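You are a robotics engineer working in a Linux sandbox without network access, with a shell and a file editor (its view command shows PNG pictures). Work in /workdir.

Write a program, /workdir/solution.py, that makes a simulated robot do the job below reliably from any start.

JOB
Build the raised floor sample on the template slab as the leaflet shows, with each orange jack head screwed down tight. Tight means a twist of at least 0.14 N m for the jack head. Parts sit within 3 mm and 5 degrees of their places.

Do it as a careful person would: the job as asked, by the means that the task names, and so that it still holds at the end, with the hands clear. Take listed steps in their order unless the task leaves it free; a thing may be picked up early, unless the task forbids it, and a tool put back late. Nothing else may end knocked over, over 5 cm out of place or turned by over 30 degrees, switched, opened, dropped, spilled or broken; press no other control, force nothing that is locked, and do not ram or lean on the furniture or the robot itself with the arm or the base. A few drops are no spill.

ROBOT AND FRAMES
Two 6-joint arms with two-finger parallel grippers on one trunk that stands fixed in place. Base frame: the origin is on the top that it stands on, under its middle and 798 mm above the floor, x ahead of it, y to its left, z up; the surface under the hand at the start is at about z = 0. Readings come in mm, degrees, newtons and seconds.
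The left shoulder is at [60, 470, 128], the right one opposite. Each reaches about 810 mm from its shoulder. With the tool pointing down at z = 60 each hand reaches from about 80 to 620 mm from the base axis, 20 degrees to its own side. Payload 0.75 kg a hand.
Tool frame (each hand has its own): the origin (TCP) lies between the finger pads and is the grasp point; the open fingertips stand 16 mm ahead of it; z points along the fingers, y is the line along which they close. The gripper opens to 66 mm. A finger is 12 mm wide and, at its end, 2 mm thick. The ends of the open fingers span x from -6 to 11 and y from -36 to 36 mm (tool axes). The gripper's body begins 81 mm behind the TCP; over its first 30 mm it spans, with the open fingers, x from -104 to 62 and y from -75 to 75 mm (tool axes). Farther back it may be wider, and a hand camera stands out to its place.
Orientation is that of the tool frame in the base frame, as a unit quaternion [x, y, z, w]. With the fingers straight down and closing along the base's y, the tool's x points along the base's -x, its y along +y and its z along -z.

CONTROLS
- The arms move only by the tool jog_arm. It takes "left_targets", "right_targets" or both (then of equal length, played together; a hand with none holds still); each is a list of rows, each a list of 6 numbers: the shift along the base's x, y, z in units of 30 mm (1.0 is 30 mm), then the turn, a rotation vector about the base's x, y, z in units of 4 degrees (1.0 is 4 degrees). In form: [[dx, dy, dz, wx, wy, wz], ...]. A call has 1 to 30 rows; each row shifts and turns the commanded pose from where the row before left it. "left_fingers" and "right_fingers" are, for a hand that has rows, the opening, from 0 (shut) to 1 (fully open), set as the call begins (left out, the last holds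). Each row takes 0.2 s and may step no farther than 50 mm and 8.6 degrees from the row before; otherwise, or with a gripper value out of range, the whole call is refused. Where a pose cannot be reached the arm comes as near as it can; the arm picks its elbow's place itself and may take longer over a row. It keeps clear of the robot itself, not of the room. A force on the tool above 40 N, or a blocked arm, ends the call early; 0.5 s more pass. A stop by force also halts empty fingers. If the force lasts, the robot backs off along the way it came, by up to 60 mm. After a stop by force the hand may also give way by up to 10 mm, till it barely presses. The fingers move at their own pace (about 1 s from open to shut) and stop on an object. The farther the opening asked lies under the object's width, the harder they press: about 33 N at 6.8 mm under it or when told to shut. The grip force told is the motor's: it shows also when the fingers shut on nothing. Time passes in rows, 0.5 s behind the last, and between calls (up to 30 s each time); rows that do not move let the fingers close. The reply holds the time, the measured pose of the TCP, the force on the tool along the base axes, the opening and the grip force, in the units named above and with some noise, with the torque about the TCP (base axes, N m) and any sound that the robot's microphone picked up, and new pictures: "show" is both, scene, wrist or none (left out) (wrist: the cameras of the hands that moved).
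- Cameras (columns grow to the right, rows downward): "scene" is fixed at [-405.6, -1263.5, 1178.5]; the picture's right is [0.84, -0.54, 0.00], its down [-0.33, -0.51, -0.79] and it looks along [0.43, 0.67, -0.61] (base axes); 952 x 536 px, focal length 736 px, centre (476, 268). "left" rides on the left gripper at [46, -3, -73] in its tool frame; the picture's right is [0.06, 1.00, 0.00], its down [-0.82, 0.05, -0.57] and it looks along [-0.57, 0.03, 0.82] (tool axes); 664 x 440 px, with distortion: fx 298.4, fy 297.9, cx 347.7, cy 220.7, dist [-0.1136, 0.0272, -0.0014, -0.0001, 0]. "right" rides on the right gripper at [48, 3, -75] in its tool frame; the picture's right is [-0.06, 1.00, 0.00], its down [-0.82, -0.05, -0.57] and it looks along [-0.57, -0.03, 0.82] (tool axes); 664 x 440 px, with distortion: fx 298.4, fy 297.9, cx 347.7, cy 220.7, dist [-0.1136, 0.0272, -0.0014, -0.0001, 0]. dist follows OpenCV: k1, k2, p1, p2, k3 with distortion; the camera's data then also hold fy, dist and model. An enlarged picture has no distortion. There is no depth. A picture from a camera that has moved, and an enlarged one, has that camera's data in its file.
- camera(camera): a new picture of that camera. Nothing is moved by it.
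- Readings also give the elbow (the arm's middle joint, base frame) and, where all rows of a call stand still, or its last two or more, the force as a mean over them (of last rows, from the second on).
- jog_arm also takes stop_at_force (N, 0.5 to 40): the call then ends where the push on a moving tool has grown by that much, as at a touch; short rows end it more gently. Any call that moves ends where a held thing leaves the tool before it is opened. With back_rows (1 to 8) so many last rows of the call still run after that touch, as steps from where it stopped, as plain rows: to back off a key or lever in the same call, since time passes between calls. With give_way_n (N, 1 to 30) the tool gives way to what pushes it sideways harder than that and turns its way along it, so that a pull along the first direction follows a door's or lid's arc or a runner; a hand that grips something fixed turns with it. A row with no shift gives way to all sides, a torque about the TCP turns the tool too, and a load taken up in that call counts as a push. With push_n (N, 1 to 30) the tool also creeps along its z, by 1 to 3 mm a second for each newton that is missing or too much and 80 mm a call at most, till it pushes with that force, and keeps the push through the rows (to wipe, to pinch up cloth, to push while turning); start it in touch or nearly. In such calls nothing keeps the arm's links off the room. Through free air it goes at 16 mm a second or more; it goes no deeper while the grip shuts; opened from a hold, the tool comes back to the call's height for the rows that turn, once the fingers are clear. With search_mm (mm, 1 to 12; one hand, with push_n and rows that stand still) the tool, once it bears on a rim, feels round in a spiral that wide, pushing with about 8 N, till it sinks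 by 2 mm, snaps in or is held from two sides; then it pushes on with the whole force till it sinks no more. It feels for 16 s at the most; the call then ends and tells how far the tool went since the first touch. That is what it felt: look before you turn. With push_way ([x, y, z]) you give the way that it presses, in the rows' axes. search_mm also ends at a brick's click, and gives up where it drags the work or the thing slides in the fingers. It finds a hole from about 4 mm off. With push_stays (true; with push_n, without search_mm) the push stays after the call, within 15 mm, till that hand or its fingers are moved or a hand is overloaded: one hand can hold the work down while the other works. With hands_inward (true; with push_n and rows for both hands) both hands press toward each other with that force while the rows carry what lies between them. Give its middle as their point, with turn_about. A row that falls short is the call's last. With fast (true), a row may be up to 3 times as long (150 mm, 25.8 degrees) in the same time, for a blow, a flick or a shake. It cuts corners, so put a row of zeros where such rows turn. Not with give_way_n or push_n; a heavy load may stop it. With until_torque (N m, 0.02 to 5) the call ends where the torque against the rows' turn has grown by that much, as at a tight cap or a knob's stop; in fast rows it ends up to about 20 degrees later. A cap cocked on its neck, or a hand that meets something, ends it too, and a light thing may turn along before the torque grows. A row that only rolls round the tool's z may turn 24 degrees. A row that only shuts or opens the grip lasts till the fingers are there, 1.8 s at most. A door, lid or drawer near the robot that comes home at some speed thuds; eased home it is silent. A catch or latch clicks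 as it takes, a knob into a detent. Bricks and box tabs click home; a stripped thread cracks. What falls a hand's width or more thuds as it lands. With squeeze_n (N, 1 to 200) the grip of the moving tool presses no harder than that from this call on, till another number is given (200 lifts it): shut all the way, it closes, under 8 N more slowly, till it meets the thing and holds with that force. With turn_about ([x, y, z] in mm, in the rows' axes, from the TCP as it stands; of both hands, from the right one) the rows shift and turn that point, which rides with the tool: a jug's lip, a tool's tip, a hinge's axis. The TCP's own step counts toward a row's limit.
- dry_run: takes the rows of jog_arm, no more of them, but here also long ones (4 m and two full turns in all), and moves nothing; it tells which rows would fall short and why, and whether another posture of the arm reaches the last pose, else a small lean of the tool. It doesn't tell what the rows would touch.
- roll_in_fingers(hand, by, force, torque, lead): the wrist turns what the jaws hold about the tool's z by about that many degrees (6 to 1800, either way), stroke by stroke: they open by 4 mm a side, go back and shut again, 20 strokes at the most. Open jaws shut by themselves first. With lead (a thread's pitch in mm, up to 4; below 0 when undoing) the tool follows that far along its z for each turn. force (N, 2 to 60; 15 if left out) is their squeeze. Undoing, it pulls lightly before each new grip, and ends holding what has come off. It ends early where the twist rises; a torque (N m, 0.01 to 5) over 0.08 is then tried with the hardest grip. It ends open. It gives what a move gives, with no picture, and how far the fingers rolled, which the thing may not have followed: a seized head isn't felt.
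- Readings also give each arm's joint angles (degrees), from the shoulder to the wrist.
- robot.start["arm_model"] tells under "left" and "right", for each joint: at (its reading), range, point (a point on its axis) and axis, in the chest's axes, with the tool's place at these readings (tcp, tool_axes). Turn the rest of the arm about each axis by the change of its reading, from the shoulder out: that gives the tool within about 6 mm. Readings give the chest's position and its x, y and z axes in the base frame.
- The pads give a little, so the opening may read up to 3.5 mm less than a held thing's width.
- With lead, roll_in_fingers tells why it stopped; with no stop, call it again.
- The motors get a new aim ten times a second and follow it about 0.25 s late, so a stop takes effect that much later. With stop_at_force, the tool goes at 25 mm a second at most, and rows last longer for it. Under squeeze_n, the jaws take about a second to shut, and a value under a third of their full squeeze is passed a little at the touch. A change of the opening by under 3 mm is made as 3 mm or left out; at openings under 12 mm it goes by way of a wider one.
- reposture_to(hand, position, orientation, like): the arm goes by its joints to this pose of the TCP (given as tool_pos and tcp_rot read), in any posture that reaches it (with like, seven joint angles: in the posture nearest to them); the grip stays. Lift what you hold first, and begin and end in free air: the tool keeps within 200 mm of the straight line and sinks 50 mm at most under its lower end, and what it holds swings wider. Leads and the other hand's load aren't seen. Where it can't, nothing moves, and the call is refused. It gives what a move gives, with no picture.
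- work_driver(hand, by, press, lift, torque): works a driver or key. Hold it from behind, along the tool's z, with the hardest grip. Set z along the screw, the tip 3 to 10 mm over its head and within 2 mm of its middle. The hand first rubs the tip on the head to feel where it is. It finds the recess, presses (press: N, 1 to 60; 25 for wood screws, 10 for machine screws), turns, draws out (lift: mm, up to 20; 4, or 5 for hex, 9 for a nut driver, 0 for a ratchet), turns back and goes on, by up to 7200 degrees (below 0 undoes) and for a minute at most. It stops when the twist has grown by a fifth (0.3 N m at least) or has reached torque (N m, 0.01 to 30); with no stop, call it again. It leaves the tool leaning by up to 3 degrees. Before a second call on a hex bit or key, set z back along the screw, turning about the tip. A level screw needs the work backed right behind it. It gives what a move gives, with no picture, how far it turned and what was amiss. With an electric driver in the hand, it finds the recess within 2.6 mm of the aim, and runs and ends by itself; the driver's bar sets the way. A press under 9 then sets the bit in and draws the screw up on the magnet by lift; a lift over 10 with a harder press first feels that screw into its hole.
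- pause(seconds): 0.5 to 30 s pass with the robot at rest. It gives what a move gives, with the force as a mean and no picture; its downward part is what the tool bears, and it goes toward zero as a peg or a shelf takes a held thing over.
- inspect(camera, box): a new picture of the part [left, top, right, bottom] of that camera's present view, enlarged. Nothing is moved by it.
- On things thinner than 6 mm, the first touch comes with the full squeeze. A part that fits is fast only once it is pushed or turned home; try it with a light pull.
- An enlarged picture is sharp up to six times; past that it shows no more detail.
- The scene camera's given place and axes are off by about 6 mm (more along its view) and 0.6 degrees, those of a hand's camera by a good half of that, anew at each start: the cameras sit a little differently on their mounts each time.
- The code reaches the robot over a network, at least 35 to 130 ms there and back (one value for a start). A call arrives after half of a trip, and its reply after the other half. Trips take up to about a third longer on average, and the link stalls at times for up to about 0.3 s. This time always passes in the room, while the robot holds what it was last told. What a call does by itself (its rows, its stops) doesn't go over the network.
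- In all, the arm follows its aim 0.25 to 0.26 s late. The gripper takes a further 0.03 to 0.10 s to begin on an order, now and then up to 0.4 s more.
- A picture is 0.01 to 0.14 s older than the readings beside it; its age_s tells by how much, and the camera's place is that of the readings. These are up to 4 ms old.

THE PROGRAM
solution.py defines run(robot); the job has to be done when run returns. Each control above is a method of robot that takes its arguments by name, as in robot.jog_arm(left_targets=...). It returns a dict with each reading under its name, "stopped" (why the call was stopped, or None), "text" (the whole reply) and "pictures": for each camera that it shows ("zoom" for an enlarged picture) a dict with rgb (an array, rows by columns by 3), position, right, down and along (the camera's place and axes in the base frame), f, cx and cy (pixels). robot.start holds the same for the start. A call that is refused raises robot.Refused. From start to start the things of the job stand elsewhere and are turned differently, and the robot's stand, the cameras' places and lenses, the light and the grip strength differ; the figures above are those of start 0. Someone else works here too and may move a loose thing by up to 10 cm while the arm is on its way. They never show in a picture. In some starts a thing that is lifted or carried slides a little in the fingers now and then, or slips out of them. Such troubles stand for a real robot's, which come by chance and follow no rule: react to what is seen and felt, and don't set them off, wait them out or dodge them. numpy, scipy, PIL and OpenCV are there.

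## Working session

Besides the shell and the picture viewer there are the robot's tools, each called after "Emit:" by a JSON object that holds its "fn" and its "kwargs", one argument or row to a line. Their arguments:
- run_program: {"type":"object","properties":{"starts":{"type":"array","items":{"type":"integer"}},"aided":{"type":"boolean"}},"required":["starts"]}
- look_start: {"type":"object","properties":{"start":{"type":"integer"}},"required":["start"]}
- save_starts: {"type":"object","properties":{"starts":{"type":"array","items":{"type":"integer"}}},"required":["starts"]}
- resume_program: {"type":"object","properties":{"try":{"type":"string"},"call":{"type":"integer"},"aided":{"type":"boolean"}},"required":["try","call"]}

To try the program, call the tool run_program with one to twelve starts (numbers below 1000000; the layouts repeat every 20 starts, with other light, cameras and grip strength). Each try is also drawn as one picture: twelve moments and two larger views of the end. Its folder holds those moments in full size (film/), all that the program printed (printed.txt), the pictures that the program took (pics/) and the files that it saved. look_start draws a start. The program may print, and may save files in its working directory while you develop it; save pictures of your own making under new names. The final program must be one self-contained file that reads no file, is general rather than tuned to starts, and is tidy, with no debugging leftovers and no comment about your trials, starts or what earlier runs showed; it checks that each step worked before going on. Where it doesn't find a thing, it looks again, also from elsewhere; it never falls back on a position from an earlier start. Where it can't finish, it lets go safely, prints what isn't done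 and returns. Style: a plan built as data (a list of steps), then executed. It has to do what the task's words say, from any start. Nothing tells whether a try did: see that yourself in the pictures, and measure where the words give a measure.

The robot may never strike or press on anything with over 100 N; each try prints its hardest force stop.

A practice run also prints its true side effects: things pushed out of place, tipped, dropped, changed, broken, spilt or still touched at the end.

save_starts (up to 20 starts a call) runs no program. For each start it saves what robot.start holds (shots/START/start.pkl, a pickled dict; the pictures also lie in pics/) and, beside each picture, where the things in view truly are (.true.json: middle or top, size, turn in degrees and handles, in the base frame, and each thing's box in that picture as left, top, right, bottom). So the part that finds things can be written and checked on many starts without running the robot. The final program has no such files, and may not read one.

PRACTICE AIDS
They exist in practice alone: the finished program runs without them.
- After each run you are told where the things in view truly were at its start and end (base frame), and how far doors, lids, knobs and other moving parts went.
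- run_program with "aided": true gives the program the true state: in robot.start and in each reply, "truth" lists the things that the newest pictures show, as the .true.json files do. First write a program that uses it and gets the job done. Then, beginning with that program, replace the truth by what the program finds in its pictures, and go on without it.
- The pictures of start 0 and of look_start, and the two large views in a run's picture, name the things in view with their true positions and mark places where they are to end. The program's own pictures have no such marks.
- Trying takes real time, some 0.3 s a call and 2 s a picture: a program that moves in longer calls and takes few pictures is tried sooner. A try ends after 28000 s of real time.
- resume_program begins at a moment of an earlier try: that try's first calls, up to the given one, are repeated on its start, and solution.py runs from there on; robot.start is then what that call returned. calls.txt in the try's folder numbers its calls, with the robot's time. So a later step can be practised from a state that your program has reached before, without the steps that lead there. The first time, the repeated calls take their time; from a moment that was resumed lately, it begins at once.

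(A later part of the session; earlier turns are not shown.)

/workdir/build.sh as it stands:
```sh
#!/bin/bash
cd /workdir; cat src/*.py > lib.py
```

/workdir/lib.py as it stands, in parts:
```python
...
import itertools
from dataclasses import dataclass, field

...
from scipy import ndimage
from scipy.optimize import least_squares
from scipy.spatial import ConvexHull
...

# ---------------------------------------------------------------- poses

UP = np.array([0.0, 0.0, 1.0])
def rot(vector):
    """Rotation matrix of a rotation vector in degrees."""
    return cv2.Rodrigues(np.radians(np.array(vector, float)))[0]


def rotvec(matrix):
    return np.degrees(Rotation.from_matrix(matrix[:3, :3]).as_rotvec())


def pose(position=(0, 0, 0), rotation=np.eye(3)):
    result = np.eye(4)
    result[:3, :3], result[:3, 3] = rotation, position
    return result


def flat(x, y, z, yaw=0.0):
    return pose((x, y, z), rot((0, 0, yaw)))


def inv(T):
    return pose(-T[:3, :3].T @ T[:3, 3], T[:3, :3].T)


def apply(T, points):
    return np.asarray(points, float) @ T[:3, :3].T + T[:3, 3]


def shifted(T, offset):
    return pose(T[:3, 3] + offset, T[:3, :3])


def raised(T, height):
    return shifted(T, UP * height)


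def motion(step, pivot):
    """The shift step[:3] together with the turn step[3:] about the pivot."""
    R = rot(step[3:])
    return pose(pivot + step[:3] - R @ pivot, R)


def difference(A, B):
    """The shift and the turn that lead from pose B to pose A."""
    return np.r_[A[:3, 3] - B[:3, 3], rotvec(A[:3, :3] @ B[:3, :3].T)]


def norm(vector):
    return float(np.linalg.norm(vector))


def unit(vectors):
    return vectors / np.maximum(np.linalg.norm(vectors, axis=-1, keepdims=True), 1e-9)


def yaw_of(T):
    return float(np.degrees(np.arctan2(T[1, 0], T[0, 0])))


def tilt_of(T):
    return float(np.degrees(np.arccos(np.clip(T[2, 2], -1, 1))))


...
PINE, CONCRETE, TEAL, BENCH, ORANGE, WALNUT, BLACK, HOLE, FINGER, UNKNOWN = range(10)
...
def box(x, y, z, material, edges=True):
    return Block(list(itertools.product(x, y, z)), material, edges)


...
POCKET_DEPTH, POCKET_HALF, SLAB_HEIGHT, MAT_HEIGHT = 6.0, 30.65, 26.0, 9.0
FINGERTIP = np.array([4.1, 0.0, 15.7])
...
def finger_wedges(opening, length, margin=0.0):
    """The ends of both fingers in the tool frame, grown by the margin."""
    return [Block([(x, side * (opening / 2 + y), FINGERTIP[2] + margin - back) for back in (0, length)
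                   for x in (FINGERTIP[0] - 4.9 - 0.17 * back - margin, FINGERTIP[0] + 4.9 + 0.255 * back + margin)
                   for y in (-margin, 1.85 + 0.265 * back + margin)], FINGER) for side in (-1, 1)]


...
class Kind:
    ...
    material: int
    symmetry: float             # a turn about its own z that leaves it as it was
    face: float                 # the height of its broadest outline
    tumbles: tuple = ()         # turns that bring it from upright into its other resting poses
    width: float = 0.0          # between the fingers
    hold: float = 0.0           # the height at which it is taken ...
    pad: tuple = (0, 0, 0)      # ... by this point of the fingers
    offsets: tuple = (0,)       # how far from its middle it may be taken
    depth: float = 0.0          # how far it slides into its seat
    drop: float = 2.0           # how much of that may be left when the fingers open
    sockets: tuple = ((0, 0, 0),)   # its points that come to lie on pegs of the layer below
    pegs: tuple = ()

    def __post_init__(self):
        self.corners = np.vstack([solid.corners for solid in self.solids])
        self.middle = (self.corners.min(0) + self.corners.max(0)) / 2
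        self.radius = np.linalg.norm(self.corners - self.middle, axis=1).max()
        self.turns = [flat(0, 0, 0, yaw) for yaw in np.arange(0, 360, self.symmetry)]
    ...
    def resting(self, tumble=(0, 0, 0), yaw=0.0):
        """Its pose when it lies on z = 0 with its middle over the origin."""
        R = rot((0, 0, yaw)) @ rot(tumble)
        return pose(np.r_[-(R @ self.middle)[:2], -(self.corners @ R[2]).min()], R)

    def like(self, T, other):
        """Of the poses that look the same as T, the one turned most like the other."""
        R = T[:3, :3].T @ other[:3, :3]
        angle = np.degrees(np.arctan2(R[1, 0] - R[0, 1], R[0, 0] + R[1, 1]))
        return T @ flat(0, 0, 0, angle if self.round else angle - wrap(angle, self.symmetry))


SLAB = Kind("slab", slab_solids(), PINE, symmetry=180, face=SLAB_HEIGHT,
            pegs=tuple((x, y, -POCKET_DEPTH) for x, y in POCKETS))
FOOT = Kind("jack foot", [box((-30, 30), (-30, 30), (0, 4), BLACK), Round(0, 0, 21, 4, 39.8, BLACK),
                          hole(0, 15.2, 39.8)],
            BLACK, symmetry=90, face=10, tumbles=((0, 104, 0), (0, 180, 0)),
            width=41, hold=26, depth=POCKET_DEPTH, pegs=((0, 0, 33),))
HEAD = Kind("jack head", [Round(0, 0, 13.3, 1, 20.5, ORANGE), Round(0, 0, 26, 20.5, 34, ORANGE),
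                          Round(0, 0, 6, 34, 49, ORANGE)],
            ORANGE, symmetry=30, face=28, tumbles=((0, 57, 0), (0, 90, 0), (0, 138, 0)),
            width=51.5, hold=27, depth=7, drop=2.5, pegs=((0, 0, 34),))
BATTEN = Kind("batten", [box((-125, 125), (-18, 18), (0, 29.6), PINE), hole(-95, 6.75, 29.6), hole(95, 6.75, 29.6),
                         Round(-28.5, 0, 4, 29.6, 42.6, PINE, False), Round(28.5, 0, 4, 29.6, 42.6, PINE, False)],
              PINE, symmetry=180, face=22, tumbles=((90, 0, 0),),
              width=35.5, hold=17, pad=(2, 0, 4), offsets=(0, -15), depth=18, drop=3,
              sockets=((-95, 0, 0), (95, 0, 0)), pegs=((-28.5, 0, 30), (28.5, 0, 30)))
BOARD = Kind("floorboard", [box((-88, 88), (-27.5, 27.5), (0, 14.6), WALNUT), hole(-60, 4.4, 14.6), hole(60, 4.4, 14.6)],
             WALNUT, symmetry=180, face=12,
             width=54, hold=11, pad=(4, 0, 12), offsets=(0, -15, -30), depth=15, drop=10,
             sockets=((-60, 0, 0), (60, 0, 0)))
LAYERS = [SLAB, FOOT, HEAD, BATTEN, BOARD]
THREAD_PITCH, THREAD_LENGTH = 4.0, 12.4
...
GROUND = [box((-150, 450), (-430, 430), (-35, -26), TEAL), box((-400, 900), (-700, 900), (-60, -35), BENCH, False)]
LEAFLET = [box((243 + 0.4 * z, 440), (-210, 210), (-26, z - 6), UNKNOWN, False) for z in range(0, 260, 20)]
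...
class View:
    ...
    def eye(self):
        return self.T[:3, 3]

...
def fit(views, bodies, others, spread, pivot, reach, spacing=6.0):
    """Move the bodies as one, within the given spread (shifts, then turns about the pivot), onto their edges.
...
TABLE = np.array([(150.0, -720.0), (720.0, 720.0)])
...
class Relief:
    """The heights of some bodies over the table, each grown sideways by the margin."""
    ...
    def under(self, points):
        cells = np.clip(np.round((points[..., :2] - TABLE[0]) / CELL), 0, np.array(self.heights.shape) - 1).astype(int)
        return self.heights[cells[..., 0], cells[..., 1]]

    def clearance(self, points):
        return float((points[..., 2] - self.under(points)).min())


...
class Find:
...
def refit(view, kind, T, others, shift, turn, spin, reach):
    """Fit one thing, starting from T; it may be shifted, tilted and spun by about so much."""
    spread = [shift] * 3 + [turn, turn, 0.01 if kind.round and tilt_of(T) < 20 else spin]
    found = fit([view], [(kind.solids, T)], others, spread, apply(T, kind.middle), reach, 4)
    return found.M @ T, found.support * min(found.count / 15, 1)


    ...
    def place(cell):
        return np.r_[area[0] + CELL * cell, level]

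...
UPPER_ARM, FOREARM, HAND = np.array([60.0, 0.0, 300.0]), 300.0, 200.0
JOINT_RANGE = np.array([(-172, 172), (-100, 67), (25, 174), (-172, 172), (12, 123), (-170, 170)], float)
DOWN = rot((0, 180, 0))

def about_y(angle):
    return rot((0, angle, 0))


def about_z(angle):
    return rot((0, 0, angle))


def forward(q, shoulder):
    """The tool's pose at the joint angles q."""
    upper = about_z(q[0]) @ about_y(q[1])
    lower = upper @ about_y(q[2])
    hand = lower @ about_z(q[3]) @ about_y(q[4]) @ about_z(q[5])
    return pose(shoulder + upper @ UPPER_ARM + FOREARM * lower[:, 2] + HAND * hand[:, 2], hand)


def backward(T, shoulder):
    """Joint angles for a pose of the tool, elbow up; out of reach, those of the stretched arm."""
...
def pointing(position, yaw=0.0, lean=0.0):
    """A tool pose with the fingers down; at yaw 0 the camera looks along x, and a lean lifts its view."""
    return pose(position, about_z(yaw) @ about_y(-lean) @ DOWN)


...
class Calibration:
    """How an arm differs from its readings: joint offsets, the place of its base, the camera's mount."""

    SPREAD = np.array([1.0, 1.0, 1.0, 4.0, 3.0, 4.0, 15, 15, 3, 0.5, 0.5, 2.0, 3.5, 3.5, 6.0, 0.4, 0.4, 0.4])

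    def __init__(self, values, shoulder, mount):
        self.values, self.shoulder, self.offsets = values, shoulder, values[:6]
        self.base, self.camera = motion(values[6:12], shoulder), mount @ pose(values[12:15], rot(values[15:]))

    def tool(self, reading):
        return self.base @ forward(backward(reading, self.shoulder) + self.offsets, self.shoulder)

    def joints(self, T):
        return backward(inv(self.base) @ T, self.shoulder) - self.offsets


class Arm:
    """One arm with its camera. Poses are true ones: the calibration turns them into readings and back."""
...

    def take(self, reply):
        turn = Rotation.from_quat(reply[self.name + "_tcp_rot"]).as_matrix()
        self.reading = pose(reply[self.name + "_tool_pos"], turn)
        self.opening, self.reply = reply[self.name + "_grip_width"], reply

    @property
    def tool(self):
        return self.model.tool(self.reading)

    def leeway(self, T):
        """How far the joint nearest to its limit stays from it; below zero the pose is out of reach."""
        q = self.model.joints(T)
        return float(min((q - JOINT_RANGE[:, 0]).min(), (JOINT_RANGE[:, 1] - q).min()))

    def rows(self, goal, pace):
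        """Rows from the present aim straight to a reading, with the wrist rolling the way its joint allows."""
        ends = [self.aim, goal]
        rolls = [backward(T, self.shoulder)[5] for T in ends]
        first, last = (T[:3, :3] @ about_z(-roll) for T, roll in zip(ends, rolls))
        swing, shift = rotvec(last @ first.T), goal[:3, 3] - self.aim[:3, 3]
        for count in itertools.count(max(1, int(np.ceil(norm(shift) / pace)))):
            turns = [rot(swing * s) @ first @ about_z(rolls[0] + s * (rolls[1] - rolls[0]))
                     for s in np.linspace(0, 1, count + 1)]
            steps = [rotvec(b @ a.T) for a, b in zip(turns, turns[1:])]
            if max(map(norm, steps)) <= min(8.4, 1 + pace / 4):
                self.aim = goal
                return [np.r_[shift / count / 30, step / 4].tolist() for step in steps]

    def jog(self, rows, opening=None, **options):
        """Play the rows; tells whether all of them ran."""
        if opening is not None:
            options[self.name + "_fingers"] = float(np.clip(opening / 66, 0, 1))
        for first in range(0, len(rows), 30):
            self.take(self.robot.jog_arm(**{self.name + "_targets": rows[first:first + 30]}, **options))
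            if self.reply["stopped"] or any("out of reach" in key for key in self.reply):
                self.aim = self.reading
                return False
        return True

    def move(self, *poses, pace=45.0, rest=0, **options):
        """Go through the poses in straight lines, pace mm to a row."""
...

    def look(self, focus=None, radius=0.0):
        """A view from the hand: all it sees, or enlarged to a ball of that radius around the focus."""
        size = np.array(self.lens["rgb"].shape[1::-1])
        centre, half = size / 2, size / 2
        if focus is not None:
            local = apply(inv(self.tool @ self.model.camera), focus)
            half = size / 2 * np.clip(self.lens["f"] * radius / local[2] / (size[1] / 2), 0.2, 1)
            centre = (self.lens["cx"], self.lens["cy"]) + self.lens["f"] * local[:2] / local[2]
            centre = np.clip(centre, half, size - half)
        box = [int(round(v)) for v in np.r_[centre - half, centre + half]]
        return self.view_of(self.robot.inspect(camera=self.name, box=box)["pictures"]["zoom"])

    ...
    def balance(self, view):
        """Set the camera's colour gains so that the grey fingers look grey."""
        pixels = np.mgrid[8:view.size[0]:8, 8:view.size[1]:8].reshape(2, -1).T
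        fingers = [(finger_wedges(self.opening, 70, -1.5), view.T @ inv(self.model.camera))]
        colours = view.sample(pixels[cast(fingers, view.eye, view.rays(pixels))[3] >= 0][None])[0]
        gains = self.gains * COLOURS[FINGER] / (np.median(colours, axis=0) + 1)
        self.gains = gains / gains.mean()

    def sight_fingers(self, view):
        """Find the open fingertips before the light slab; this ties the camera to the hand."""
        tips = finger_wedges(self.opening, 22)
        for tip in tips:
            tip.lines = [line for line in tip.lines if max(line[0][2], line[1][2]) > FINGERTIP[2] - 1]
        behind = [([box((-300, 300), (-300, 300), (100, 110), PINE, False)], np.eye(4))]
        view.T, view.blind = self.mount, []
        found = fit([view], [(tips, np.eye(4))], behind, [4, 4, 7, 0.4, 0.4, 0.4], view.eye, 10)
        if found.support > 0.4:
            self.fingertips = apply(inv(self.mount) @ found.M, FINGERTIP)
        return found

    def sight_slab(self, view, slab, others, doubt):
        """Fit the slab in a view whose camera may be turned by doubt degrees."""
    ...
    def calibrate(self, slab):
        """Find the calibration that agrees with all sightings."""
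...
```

```bash
cd /workdir && python3 - <<'EOF'
p='/workdir/src/a_geom.py';s=open(p).read()
s=s.replace("from scipy.optimize import least_squares","from scipy.optimize import least_squares, linear_sum_assignment")
s=s.replace("from dataclasses import dataclass, field","from dataclasses import dataclass")
s=s.replace('''def difference(A, B):''','''def nudged(T, step):
    return motion(step, T[:3, 3]) @ T


def difference(A, B):''')
s=s.replace('''# ---------------------------------------------------------------- poses
''','''
class Mishap(Exception):
    """A step did not go as it should; it may be tried again."""


# ---------------------------------------------------------------- poses
''')
open(p,'w').write(s)

p='/workdir/src/e_arm.py';s=open(p).read()
s=s.replace("(25, 174)","(33, 174)")
s=s.replace("15, 15, 3, 0.5, 0.5, 2.0,","100, 100, 3, 0.5, 0.5, 10,")
i=s.index('    def take(self, reply)');j=s.index('    def look(self')
s=s[:i]+'''    def take(self, reply):
        turn = Rotation.from_quat(reply[self.name + "_tcp_rot"]).as_matrix()
        self.reading = pose(reply[self.name + "_tool_pos"], turn)
        self.opening, self.thrust = reply[self.name + "_grip_width"], reply[self.name + "_wrist_force"][2]
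        self.reply = reply

    @property
    def tool(self):
        return self.model.tool(self.reading)

    def leeway(self, T):
        """How far the joint nearest to its limit stays from it; below zero the pose is out of reach."""
        q = self.model.joints(T)
        return float(min((q - JOINT_RANGE[:, 0]).min(), (JOINT_RANGE[:, 1] - q).min()))

    def within_reach(self, T):
        """The pose, drawn toward the shoulder as far as it takes to reach it."""
        toward = unit((self.shoulder - T[:3, 3] + HAND * T[:3, 2]) * (1, 1, 0))
        for _ in range(60):
            if self.model.joints(T)[2] > JOINT_RANGE[2, 0] + 2:
                break
            T = shifted(T, 4 * toward)
        return T

    def readings(self, start, goal, pace):
        """Readings on the straight way from one to the true goal, the wrist rolling the way its joint allows."""
        ends = [start, forward(self.model.joints(goal), self.shoulder)]
        rolls = [backward(T, self.shoulder)[5] for T in ends]
        first, last = (T[:3, :3] @ about_z(-roll) for T, roll in zip(ends, rolls))
        swing, shift = rotvec(last @ first.T), ends[1][:3, 3] - start[:3, 3]
        for count in itertools.count(max(1, int(np.ceil(norm(shift) / pace)))):
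            way = [pose(start[:3, 3] + s * shift, rot(swing * s) @ first @ about_z(np.interp(s, (0, 1), rolls)))
                   for s in np.linspace(0, 1, count + 1)]
            if max(norm(difference(b, a)[3:]) for a, b in zip(way, way[1:])) <= min(8.4, 1 + pace / 4):
                return way[1:]

    def jog(self, rows, opening=None, **options):
        if opening is not None:
            options[self.name + "_fingers"] = float(np.clip(opening / FULL_OPENING, 0, 1))
        for first in range(0, len(rows), 30):
            self.take(self.robot.jog_arm(**{self.name + "_targets": rows[first:first + 30]}, **options))
            if self.reply["stopped"] or any("out of reach" in key for key in self.reply):
                self.aim = self.reading
                raise Mishap(f"the {self.name} arm stopped: {self.reply['stopped'] or 'out of reach'}")

    def move(self, *poses, pace=45.0, rest=0, **options):
        """Go through the poses in straight lines, pace mm to a row."""
        way = [self.aim]
        for T in poses:
            way += self.readings(way[-1], T, pace)
        self.aim = way[-1]
        rows = [(difference(b, a) / (30, 30, 30, 4, 4, 4)).tolist() for a, b in zip(way, way[1:])]
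        self.jog(rows + [[0.0] * 6] * rest, **options)

    def grip(self, opening):
        self.jog([[0.0] * 6], opening)

    def descend(self, goal):
        """Come down on the goal through free air in stages, making up for the lag that each one shows."""
        bias = np.zeros(6)
        for height in (36, 20, 8, 0, 0):
            self.move(nudged(raised(goal, height), bias), pace=9)
            miss = difference(self.tool, raised(goal, height))
            if height < 30 and miss[2] > 8 and self.thrust > 8:
                raise Mishap("the fingers met something")
            if height == 0 and miss[2] < 1:
                break
            bias -= 0.8 * np.clip(miss, -8, 8)

    def lower(self, goal, rim, push):
        """Feel down toward the goal, steering while above the rim, till the tool bears with the push.

        Tells how far above the goal it has stopped.
        """
        if self.tool[2, 3] - goal[2, 3] < rim + 14:
            self.move(self.within_reach(raised(goal, rim + 24)), pace=15)
        bias, thrusts = np.zeros(6), []
        for level in np.arange(rim + 10, -14 - 1.5 * push, -2.0):
            self.move(nudged(raised(goal, level), bias), pace=5)
            miss = difference(self.tool, goal)
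            if thrusts and self.thrust - np.median(thrusts[:8]) > push or miss[2] < -4:
                break
            thrusts.append(self.thrust)
            if miss[2] > rim + 0.5:
                bias -= np.clip(miss, -3, 3) * (0.7, 0.7, 0, 0.5, 0.5, 0.5)
        return miss[2]

    def roll(self, by, torque):
        """Turn what lies between the fingers along its thread; tells whether it came to bear the torque."""
        self.take(self.robot.roll_in_fingers(hand=self.name, by=by, force=15, torque=torque,
                                             lead=float(np.sign(by) * THREAD_PITCH)))
        self.aim = self.reading
        return "torque asked for" in (self.reply["stopped"] or "")

'''+s[j:]
s=s.replace("DOWN = rot((0, 180, 0))","DOWN, FULL_OPENING = rot((0, 180, 0)), 66.0")
s=s.replace("""        view.T, view.blind = self.mount, []
""","""        view.T, view.blind = self.mount, []
""")
open(p,'w').write(s)
p='/workdir/src/c_parts.py';s=open(p).read()
s=s.replace("""    depth: float = 0.0          # how far it slides into its seat
""","""    lean: float = 45.0          # how far the hand may lean over it
    depth: float = 0.0          # how far it slides into its seat
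    push: float = 3.5           # the force at which it counts as down
""")
s=s.replace("offsets=(0, -15), depth=18, drop=3,","offsets=(0, -15), lean=30, depth=18, push=7, drop=3,")
s=s.replace("offsets=(0, -15, -30), depth=15, drop=10,","offsets=(0, -15, -30), lean=38, depth=15, push=5, drop=10,")
open(p,'w').write(s)
EOF
cat > src/f_site.py <<'EOF'


# ---------------------------------------------------------------- what is known of the table


@dataclass(eq=False)
class Part:
    kind: Kind
    T: np.ndarray
    place: tuple = None         # where on the slab it sits, once it does

    @property
    def body(self):
        return self.kind.solids, self.T

    @property
    def middle(self):
        return apply(self.T, self.kind.middle)


def levelled(T, z):
    return flat(T[0, 3], T[1, 3], z, yaw_of(T))


class Site:
    """The slab, what is built on it and the parts that still lie about."""

    def __init__(self, slab):
        self.slab, self.parts = Part(SLAB, slab, place=(0, 0, 0)), []
        self.ground, self.leaflet = (GROUND, slab), (LEAFLET, slab)

    def loose(self, kind):
        return [part for part in self.parts if part.kind is kind and part.place is None]

    def built(self):
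        return [self.slab] + [part for part in self.parts if part.place is not None]

    def at(self, kind, place):
        return next((part for part in self.parts if part.kind is kind and part.place == place), None)

    def bodies(self, *without):
        return [self.ground, self.leaflet] + [part.body for part in [self.slab] + self.parts if part not in without]

    def seat(self, kind, place):
        """The pose for a part at a place: as drawn, but drawn toward where the pegs below it were seen."""
        below = LAYERS[:LAYERS.index(kind)]
        height = sum(layer.pegs[0][2] for layer in below) - (THREAD_LENGTH if HEAD in below else 0)
        T = self.slab.T @ flat(place[0], place[1], height, place[2])
        pegs = np.vstack([apply(part.T, part.kind.pegs) for part in self.built() if part.kind is below[-1]])
        sockets = apply(T, kind.sockets)
        pegs = pegs[np.linalg.norm(pegs[None] - sockets[:, None], axis=2).argmin(1)]
        shift = np.clip(pegs - sockets, -2, 2) * (0.6, 0.6, 0.3)
        span, skew = sockets[-1] - sockets[0], shift[-1] - shift[0]
        spin = np.degrees(np.cross(span, skew)[2] / max(span @ span, 1))
        return nudged(T, np.r_[shift.mean(0), 0, 0, spin])

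    def locate(self, view, pivot):
        """Follow the slab, which may have slid; returns the correction that the view's pose needs."""
        built = self.built()
        fits = []
        for spread, reach in (([2, 2, 1, 0.3, 0.3, 0.4], 5), ([12, 12, 2, 0.3, 0.3, 4], 22)):
            fits.append(fit([view], [part.body for part in built], self.bodies(*built), spread, pivot, reach, 5))
            if fits[-1].support > 0.58:
                break
        found = max(fits, key=lambda one: one.support)
        if found.support < 0.4 or found.count < 25:
            raise Mishap("the slab isn't seen where it was")
        slide = levelled(found.M @ self.slab.T, self.slab.T[2, 3]) @ inv(self.slab.T)
        for part in built:
            part.T = slide @ part.T
        return slide @ inv(found.M)

    def search(self, view, kind, centre, half, most, without=(), expected=None):
        area = np.clip([centre[:2] - half, centre[:2] + half], *TABLE)
        ground = [self.ground] + ([] if kind.material == PINE else [self.slab.body])
        known = [self.leaflet] + [part.body for part in self.parts if part not in without]
        known += [self.slab.body] if kind.material == PINE else []
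        return search(view, kind, known, ground, area, most, expected)

    def is_vacant(self, find):
        """Whether no known part takes up the room of the find."""
        core = apply(find.T, find.kind.middle + 0.4 * (find.kind.corners - find.kind.middle))
        heights = Relief([part.body for part in self.parts]).under(np.vstack([core, find.middle]))
        return (heights > find.middle[2] - 4).mean() < 0.25
EOF
cat > src/g_plan.py <<'EOF'


# ---------------------------------------------------------------- choosing how to hold things

HOVER, HEADROOM, GAP = 55.0, 25.0, 7.5
CLUTTER_HEIGHT, CLEAR_WIDTH = 58.0, 470.0


def lattice(x, y, z):
    return np.array(list(itertools.product(*(np.linspace(a, b, 1 + int(np.ceil((b - a) / 14))) for a, b in (x, y, z)))))


# Points on the gripper's body, its camera and the wrist, in the tool frame.
HAND_BODY = np.vstack([lattice((-104, 62), (-75, 75), (z, z)) for z in (-81, -111)]
                      + [lattice((x, x), (-24, 24), (z, z)) for x, z in ((63, -61), (76, -80))]
                      + [lattice((-45, 45), (-45, 45), (-200, -200))])


def finger_points(opening):
    wedges = [wedge.corners.reshape(2, 4, 3) for wedge in finger_wedges(opening, 80)]
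    return np.vstack([tip + s * (root - tip) for tip, root in wedges for s in np.linspace(0, 1, 11)])


def opening_for(kind):
    return min(kind.width + 2 * GAP, FULL_OPENING)


def grips(kind):
    """The poses of the tool on an upright part, each with what its offset from the middle costs."""
    return [(pose((offset, 0, kind.hold), about_y(-lean) @ DOWN) @ pose(-np.array(kind.pad)), (offset / 15) ** 2)
            for offset in kind.offsets for lean in np.linspace(-kind.lean, kind.lean, 13)
            if lean >= 0 or not offset]


def squared_up(kind, T):
    """The same pose of a round part, named so that its own y lies level."""
    if not kind.round:
        return T
    rising = T[2, :3]
    return T @ flat(0, 0, 0, np.degrees(np.arctan2(rising[1], rising[0])) if tilt_of(T) > 12 else -yaw_of(T))


class Judge:
    """Tells what a pose of a hand costs in lean, reach and nearness to things; inf where it can't be taken."""

    def __init__(self, site, kind, *without):
        self.relief, self.slab = Relief(site.bodies(*without), 3.0), site.slab.T
        self.fingers = finger_points(opening_for(kind))

    def __call__(self, arm, T, rise):
        lean = 180 - tilt_of(T)
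        if lean > 52 or abs(T[2, 1]) > 0.25:
            return np.inf
        leeway = arm.leeway(T)
        leeway = min(leeway, arm.leeway(raised(T, rise))) if leeway > 0 else leeway
        if leeway <= 0:
            return np.inf
        points = apply(T, HAND_BODY)
        beside = np.abs(apply(inv(self.slab), points)[:, 1]) > CLEAR_WIDTH
        body = (points[:, 2] - np.maximum(self.relief.under(points), beside * CLUTTER_HEIGHT)).min()
        fingers = self.relief.clearance(apply(T, self.fingers))
        if body < 2 or fingers < -4:
            return np.inf
        return ((lean / 15) ** 2 + 40 * T[2, 1] ** 2 + 0.3 * max(15 - leeway, 0) + max(3 - fingers, 0)
                + 0.2 * max(18 - body, 0) + abs(arm.model.joints(T)[5]) / 300)

    def blindness(self, T):
        """What it costs that the camera looks away from the slab."""
        inward = (self.slab[:3, 3] - T[:3, 3])[:2]
        return (1 + unit(T[:2, 0]) @ unit(inward)) * min(norm(inward) / 60, 1.5)


@dataclass
class Way:
    """How a part gets to its seat: which arm takes it, by which grip, and the tool's pose at both ends."""
    cost: float
    part: Part = None
    arm: "Arm" = None
    grip: np.ndarray = None
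    pick: np.ndarray = None
    put: np.ndarray = None


def cheapest(options):
    return min(options, key=lambda option: option[0])


def picks(site, arms, part):
    """For each arm and grip, the cost and the pose of the best way to take the part."""
    judge, T = Judge(site, part.kind, part), squared_up(part.kind, part.T)
    tools = [[T @ turn @ grip for turn in part.kind.turns] for grip, _ in grips(part.kind)]
    return [cheapest((judge(arm, tool, HOVER - 15), tool) for tool in ways) for arm in arms for ways in tools]


def puts(site, arms, kind, seat, *without):
    """For each arm and grip, the cost and the pose of the best way to hold a part in the seat."""
    judge = Judge(site, kind, *without, *[part for part in site.built() if part.kind is kind is BOARD])
    return [cheapest((judge(arm, tool, kind.depth + 15) + judge.blindness(tool) + cost, tool)
                     for tool in (seat @ turn @ grip for turn in kind.turns))
            for arm in arms for grip, cost in grips(kind)]


def best_way(part, arms, takings, puttings):
    choices = [(arm, grip) for arm in arms for grip, _ in grips(part.kind)]
    return min((Way(taking[0] + putting[0], part, arm, grip, taking[1], putting[1])
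                for (arm, grip), taking, putting in zip(choices, takings, puttings)), key=lambda way: way.cost)


def allot(site, arms, kind, places):
    """Share the loose parts out among the places that are still open; returns the way to the first place."""
    parts = site.loose(kind)
    takings = [picks(site, arms, part) for part in parts]
    puttings = [puts(site, arms, kind, site.seat(kind, place), *parts) for place in places[:len(parts)]]
    ways = [[best_way(part, arms, taking, putting) for part, taking in zip(parts, takings)] for putting in puttings]
    costs = [[min(way.cost, 100) for way in row] for row in ways]
    return ways[0][linear_sum_assignment(costs)[1][0]]
EOF
cat > src/h_job.py <<'EOF'


# ---------------------------------------------------------------- the job

# Poses of a hand as x, y (from the slab, y toward its own side), z, yaw (toward the other side) and lean.
OVERVIEWS = [(350, 330, 330, 90, 0), (300, 200, 330, 60, 0), (420, 250, 300, 110, 10)]
GAUGING = [(-15, 130, 150, 90, 8), (-15, 130, 150, 15, 8), (-15, 130, 150, 150, 8), (-75, 170, 210, 50, 0),
           (-115, 130, 120, 40, 20), (55, 150, 130, 110, 10)]
SURVEY = [(115, 280, 290, 0, 0), (-45, 330, 320, 0, 0), (30, 450, 330, 90, 0)]
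WIDER_SURVEY = SURVEY + [(0, 250, 330, 90, 0), (-70, 80, 300, 10, 0), (130, 450, 300, 0, 10), (-110, 250, 300, 0, -10)]
PARKING = (230, 430, 300, 20, 0)

TIGHT, ATTEMPTS, TIME_LIMIT = 0.24, 5, 3000


@dataclass
class Step:
    action: str
    kind: Kind = SLAB
    place: tuple = None

    def __str__(self):
        return f"{self.action} {self.kind.name}" + (f" at {self.place[:2]}" if self.place else "")


PLAN = ([Step("gauge")]
        + [Step("set", FOOT, (x, y, 0)) for y in (95, -95) for x in (60, -60)]
        + [Step(action, HEAD, (x, y, 0)) for y in (-95, 95) for x in (60, -60) for action in ("set", "screw")]
        + [Step("set", BATTEN, (x, 0, 90)) for x in (60, -60)]
        + [Step("set", BOARD, (0, y, 0)) for y in (28.5, -28.5)])


def open_places(site, kind):
    return [step.place for step in PLAN if step.action == "set" and step.kind is kind and not site.at(kind, step.place)]


def stance(arm, spot, origin=np.eye(4)):
    x, y, z, yaw, lean = spot
    return arm.within_reach(pointing((origin[0, 3] + x, origin[1, 3] + arm.side * y, z), -arm.side * yaw, lean))


@dataclass
class Hold:
    """A part in a hand, with its pose in the tool frame."""
    arm: Arm
    part: Part
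    T: np.ndarray

    def follow(self):
        self.part.T = self.arm.tool @ self.T


class Builder:
    def __init__(self, robot):
        self.arms = [Arm(robot, "right"), Arm(robot, "left")]
        self.site, self.hold, self.busy = None, None, list(self.arms)

    @property
    def time(self):
        return max(arm.reply["time_s"] for arm in self.arms)

    # ---- getting about

    def travel(self, arm, goal, opening=None):
        """Take the hand and its load to the goal over all that is in the way, with the other hand parked."""
        for other in [other for other in self.busy if other is not arm]:
            self.park(other)
        self.busy = [arm]
        self.fly(arm, goal, opening)

    def park(self, arm):
        self.fly(arm, stance(arm, PARKING), FULL_OPENING)
        self.busy = [other for other in self.busy if other is not arm]

    def fly(self, arm, goal, opening):
        start, top = arm.tool, 140.0
        load = self.hold if self.hold and self.hold.arm is arm else None
        if self.site:
            points = [HAND_BODY, finger_points(arm.opening)]
            if load:
                points.append(apply(load.T, lattice(*zip(load.part.kind.corners.min(0), load.part.kind.corners.max(0)))))
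            relief, points = Relief(self.site.bodies(load and load.part), 15.0), np.vstack(points)
            way = [start] + [arm.model.tool(reading) for reading in arm.readings(arm.reading, goal, 15)]
            top = max(T[2, 3] + HEADROOM - relief.clearance(apply(T, points)) for T in way)
        poses = []
        if norm(difference(goal, start) * (1, 1, 0, 2, 2, 2)) > 25:
            rise, fall = top + 10 - start[2, 3], top - goal[2, 3]
            poses += [raised(start, height) for height in (30, rise) if 0 < height <= rise]
            poses += [raised(goal, max(fall, 15))]
        arm.move(*map(arm.within_reach, poses + [goal]), pace=35 if load else 45, rest=1, opening=opening)

    def withdraw(self, arm, height=HOVER):
        arm.move(*(arm.within_reach(raised(arm.tool, h)) for h in (height / 2, height)), pace=14, rest=1)

    # ---- finding things

    def find_slab(self, arm):
        """A view of the slab from a hand whose errors aren't known yet, and the slab's pose by that view."""
        mat = [([box(*TABLE.T, (0, MAT_HEIGHT), TEAL, False)], np.eye(4))]
        for spot in OVERVIEWS:
            self.travel(arm, stance(arm, spot), FULL_OPENING)
            arm.balance(arm.look())
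            view = arm.look()
            for find in search(view, SLAB, [], mat, np.array([(200.0, -320.0), (520.0, 320.0)]), 2, least=0.3):
                slab = levelled(SLAB.like(find.T, np.eye(4)), MAT_HEIGHT + SLAB_HEIGHT)
                sighting, found = arm.sight_slab(view, slab, mat, 3)
                if found.support > 0.5 and found.count > 40:
                    return sighting, slab
        raise Mishap("the slab isn't found")

    def gauge(self, _step):
        """Calibrate both arms on the slab, which also fixes where the slab is."""
        self.site = slab = None
        for arm in self.arms:
            sighting, seen = self.find_slab(arm)
            slab = seen if slab is None else slab
            arm.sightings, arm.fingertips = [sighting], None
            arm.calibrate(slab)
            for spot in GAUGING:
                self.travel(arm, stance(arm, spot, slab))
                if arm.fingertips is None:
                    arm.sight_fingers(arm.look(apply(arm.tool, FINGERTIP), 34))
                    arm.calibrate(slab)
                sighting, found = arm.sight_slab(arm.look(), slab, [(GROUND, slab)], 4 if spot is GAUGING[0] else 2)
                if found.support > 0.5:
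                    arm.sightings.append(sighting)
                    arm.calibrate(slab)
                if arm is self.arms[0]:
                    slab = levelled(inv(arm.model.base) @ slab, slab[2, 3])
                    arm.calibrate(slab)
            if len(arm.sightings) < 5 or arm.fingertips is None:
                raise Mishap(f"the {arm.name} camera didn't see the slab or the fingers well enough")
        self.site = Site(slab)

    def survey(self, spots):
        """Look over the table with both hands and list the loose parts anew."""
        site, finds = self.site, []
        loose = [part for part in site.parts if part.place is None]
        for arm in sorted(self.arms, key=lambda arm: arm not in self.busy):
            for spot in spots:
                self.travel(arm, stance(arm, spot, site.slab.T), FULL_OPENING)
                view = arm.look()
                for kind in LAYERS[1:]:
                    if open_places(site, kind):
                        finds += site.search(view, kind, view.eye + 60 * view.T[:3, 2], 380, 4, loose)
        site.parts = [part for part in site.parts if part.place is not None]
        for find in sorted(finds, key=lambda find: -find.score):
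            wanted = len(site.loose(find.kind)) < len(open_places(site, find.kind))
            if find.score > 0.55 and wanted and site.is_vacant(find):
                site.parts.append(Part(find.kind, find.T))

    def spot(self, arm, part, half, least):
        """Look for a part around where it was; tells whether it is seen."""
        finds = self.site.search(arm.look(), part.kind, part.middle, half, 3, [part], part.T)
        finds = [find for find in finds if find.score > least and find.support > 0.45]
        if finds:
            best = max(finds, key=lambda find: find.score + find.support - norm(find.middle - part.middle) / 1000)
            part.T = part.kind.like(best.T, part.T)
        return bool(finds)

    def refind(self, arm, part):
        """Look for a part from higher up and from two sides; one that isn't seen is struck off the list."""
        heading = np.degrees(np.arctan2(*(part.middle - arm.shoulder)[1::-1]))
        for yaw in (heading, heading - arm.side * 70):
            position = np.r_[part.middle[:2], 270] - about_z(yaw) @ (60, 0, 0)
            self.travel(arm, arm.within_reach(pointing(position, yaw)), FULL_OPENING)
            if self.spot(arm, part, 230, 0.58):
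                return
        self.site.parts.remove(part)
        raise Mishap(f"a {part.kind.name} isn't where it was")

    # ---- setting parts

    def choose(self, kind, place):
        site = self.site
        places = [place] + [other for other in open_places(site, kind) if other != place]
        for spots in (SURVEY, WIDER_SURVEY):
            if len(site.loose(kind)) < len(places):
                self.survey(spots)
        if not site.loose(kind):
            raise Mishap(f"no {kind.name} is found")
        way = allot(site, self.arms, kind, places)
        if way.cost == np.inf:
            raise Mishap(f"no hand can bring a {kind.name} there")
        return way

    def fetch(self, kind, place):
        """Take a part for the place, looking at it from close by first."""
        for _ in range(4):
            way = self.choose(kind, place)
            arm, part = way.arm, way.part
            before = way.pick @ inv(way.grip)
            self.travel(arm, raised(way.pick, HOVER), opening_for(kind))
            if not self.spot(arm, part, 130, 0.5):
                self.refind(arm, part)
                continue
            now = kind.like(part.T, before)
            if norm(difference(now, before)) < 12:
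                self.take(arm, part, now @ way.grip)
                return way
        raise Mishap(f"the {kind.name} doesn't stay in one place")

    def take(self, arm, part, tool):
        arm.descend(tool)
        arm.grip(0)
        if abs(arm.opening - part.kind.width) > 4:
            raise Mishap(f"the fingers missed the {part.kind.name}")
        T = inv(arm.tool) @ part.T
        T[1, 3] -= apply(T, (0, 0, part.kind.hold))[1]
        self.hold = Hold(arm, part, T)
        self.withdraw(arm, 30)

    def examine(self, view):
        """See how the part lies in the fingers."""
        hold, kind = self.hold, self.hold.part.kind
        hold.follow()
        others = self.site.bodies(hold.part)
        for shift, turn, reach in ((2, 3, 5), (6, 10, 16)):
            T, support = refit(view, kind, hold.part.T, others, shift, turn, 3, reach)
            if support > 0.5:
                hold.T, hold.part.T = inv(hold.arm.tool) @ T, T
                return
        raise Mishap(f"the {kind.name} has shifted in the fingers")

    def insert(self, way, place):
        """Bring the held part into its seat, measuring part and seat in one picture before each try."""
        arm, hold, kind = way.arm, self.hold, way.part.kind
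        turned = way.put @ inv(way.grip)
        hold.T = kind.like(hold.T, inv(way.grip))
        self.travel(arm, raised(turned @ inv(hold.T), kind.depth + 16))
        for _ in range(4):
            view = arm.look()
            self.examine(view)
            correction = self.site.locate(view, turned[:3, 3])
            seat = inv(correction) @ kind.like(self.site.seat(kind, place), turned)
            if difference(hold.part.T, seat)[2] < kind.drop:
                return
            if arm.lower(seat @ inv(hold.T), kind.depth, kind.push) < kind.drop - 0.5:
                return
            arm.move(arm.within_reach(raised(seat @ inv(hold.T), kind.depth + 34)),
                     raised(seat @ inv(hold.T), kind.depth + 14), pace=12, rest=1)
        raise Mishap(f"the {kind.name} doesn't go into its seat")

    def release(self):
        arm, part = self.hold.arm, self.hold.part
        self.hold.follow()
        self.hold = None
        arm.move(arm.tool, pace=5)
        arm.grip(opening_for(part.kind))
        self.withdraw(arm)

    def measure(self, arm, part, *guesses):
        """Find a part on the slab from where the hand is, starting from the best of the guesses."""
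        view = arm.look()
        view.T = self.site.locate(view, part.middle) @ view.T
        others = self.site.bodies(part)
        T, support = max((refit(view, part.kind, T, others, 3, 2, 2, 6) for T in guesses), key=lambda pair: pair[1])
        if support < 0.45:
            raise Mishap(f"the {part.kind.name} isn't seen in its place")
        part.T = part.kind.like(T, part.T)

    def press(self, arm, part, way):
        """Push a part that sticks on its pegs down with the shut fingers."""
        tool = pose(way.put[:3, 3], way.put[:3, :3])
        top = apply(part.T, (0, 0, part.kind.solids[0].corners[:, 2].max()))
        tips = apply(tool, finger_points(0))
        tool = shifted(tool, top - tips[tips[:, 2] < tips[:, 2].min() + 0.5].mean(0))
        arm.move(arm.within_reach(raised(tool, 30)), pace=15, opening=0)
        arm.grip(0)
        arm.lower(raised(tool, -part.kind.depth), part.kind.depth, 14)
        self.withdraw(arm, 30)
        arm.move(arm.within_reach(raised(way.put, HOVER)), pace=15, rest=3, opening=FULL_OPENING)

    def set(self, step):
        """Bring a part to its place and see that it sits there."""
        kind, site = step.kind, self.site
        way = self.fetch(kind, step.place)
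        arm, part = way.arm, way.part
        self.insert(way, step.place)
        self.release()
        for presses in range(3):
            self.measure(arm, part, kind.like(site.seat(kind, step.place), part.T), part.T)
            miss = difference(part.T, kind.like(site.seat(kind, step.place), part.T))
            if norm(miss[:2]) > 2.5 or abs(miss[5]) > 3:
                break
            if miss[2] < 2 and tilt_of(part.T) < (1.5 if len(kind.sockets) > 1 else 4):
                part.place = step.place
                return
            if len(kind.sockets) == 1 or presses == 2:
                break
            self.press(arm, part, way)
        raise Mishap(f"the {kind.name} doesn't sit in its place")

    def screw(self, step):
        """Screw a jack head down till it bears the torque, and see that it has gone the whole way."""
        part = self.site.at(HEAD, step.place)
        judge, grasp = Judge(self.site, HEAD, part), apply(part.T, (0, 0, HEAD.hold))
        cost, arm, tool = cheapest(
            (judge(arm, tool, 0) + (lean / 2.5) ** 2 + 0.3 * judge.blindness(tool) + (arm not in self.busy), arm, tool)
            for arm in self.arms for lean in (0, 2.5, 5) for yaw in range(0, 360, 30)
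            for tool in [pointing(grasp, yaw, lean)])
        if cost == np.inf:
            raise Mishap("no hand reaches the jack head")
        self.travel(arm, raised(tool, HOVER), FULL_OPENING)
        self.measure(arm, part, part.T)
        arm.descend(pose(apply(part.T, (0, 0, HEAD.hold)), tool[:3, :3]))
        tight = arm.roll(1500, TIGHT)
        self.withdraw(arm)
        self.travel(arm, raised(tool, HOVER - THREAD_LENGTH), FULL_OPENING)
        home = raised(self.site.seat(HEAD, step.place), -THREAD_LENGTH)
        self.measure(arm, part, home, raised(home, THREAD_LENGTH / 2), raised(home, THREAD_LENGTH))
        if not tight or part.T[2, 3] - home[2, 3] > 2.5:
            raise Mishap("the jack head isn't down tight")

    # ---- mishaps

    def recover(self):
        """Free the hand that was at work, and find what it had again."""
        arm, hold = self.busy[0], self.hold
        if hold:
            hold.follow()
            if abs(arm.opening - hold.part.kind.width) < 5:
                self.set_down()
            self.hold = None
        arm.grip(FULL_OPENING if arm.opening < 20 else arm.opening + 2 * GAP)
        self.withdraw(arm)
        if hold:
            middle = hold.part.middle
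            hold.part.T = shifted(hold.part.kind.resting(yaw=yaw_of(hold.part.T)), np.r_[middle[:2], MAT_HEIGHT])
            self.refind(arm, hold.part)

    def set_down(self):
        """Put the held part on the nearest free piece of the mat."""
        hold, site = self.hold, self.site
        arm, kind = hold.arm, hold.part.kind
        judge, relief = Judge(site, kind, hold.part), Relief(site.bodies(hold.part), 15.0)
        outline = lattice(*zip(kind.corners.min(0) * (1, 1, 0), kind.corners.max(0) * (1, 1, 0)))
        spots = [site.ground[1] @ flat(x, y, -SLAB_HEIGHT, yaw) for x in range(-80, 201, 35)
                 for y in range(-390, 391, 30) for yaw in range(0, 360, 90)]
        spots = [T for T in spots if np.abs(relief.under(apply(T, outline)) - MAT_HEIGHT).max() < 1]
        cost, tool = cheapest([(np.inf, None)] + [
            (judge(arm, tool, HOVER) + norm(difference(tool, arm.tool)) / 150, tool)
            for tool in (T @ inv(hold.T) for T in spots)])
        if cost < np.inf:
            self.travel(arm, raised(tool, 30))
            arm.lower(tool, 4, 3.5)
        hold.follow()

    def attempt(self, step):
        """Do a step, with a few more tries after mishaps; tells whether it is done."""
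        for _ in range(ATTEMPTS):
            if self.time > TIME_LIMIT:
                break
            try:
                getattr(self, step.action)(step)
                return True
            except Mishap as mishap:
                print(f"{step}: {mishap}")
                self.calm(self.recover)
        return False

    def calm(self, action, *arguments):
        """Do an action that tidies up after a mishap, once more if it meets one itself."""
        for _ in range(2):
            try:
                return action(*arguments)
            except Mishap as mishap:
                print(mishap)


def run(robot):
    builder = Builder(robot)
    for index, step in enumerate(PLAN):
        if not builder.attempt(step):
            print("Not done: " + "; ".join(map(str, PLAN[index:])))
            break
    for arm in builder.arms:
        builder.calm(builder.park, arm)
EOF
./build.sh; python3 -c "import lib; print(len(lib.PLAN), len(lib.HAND_BODY))"; wc -l lib.py
```

```text
17 386
1419 lib.py
```

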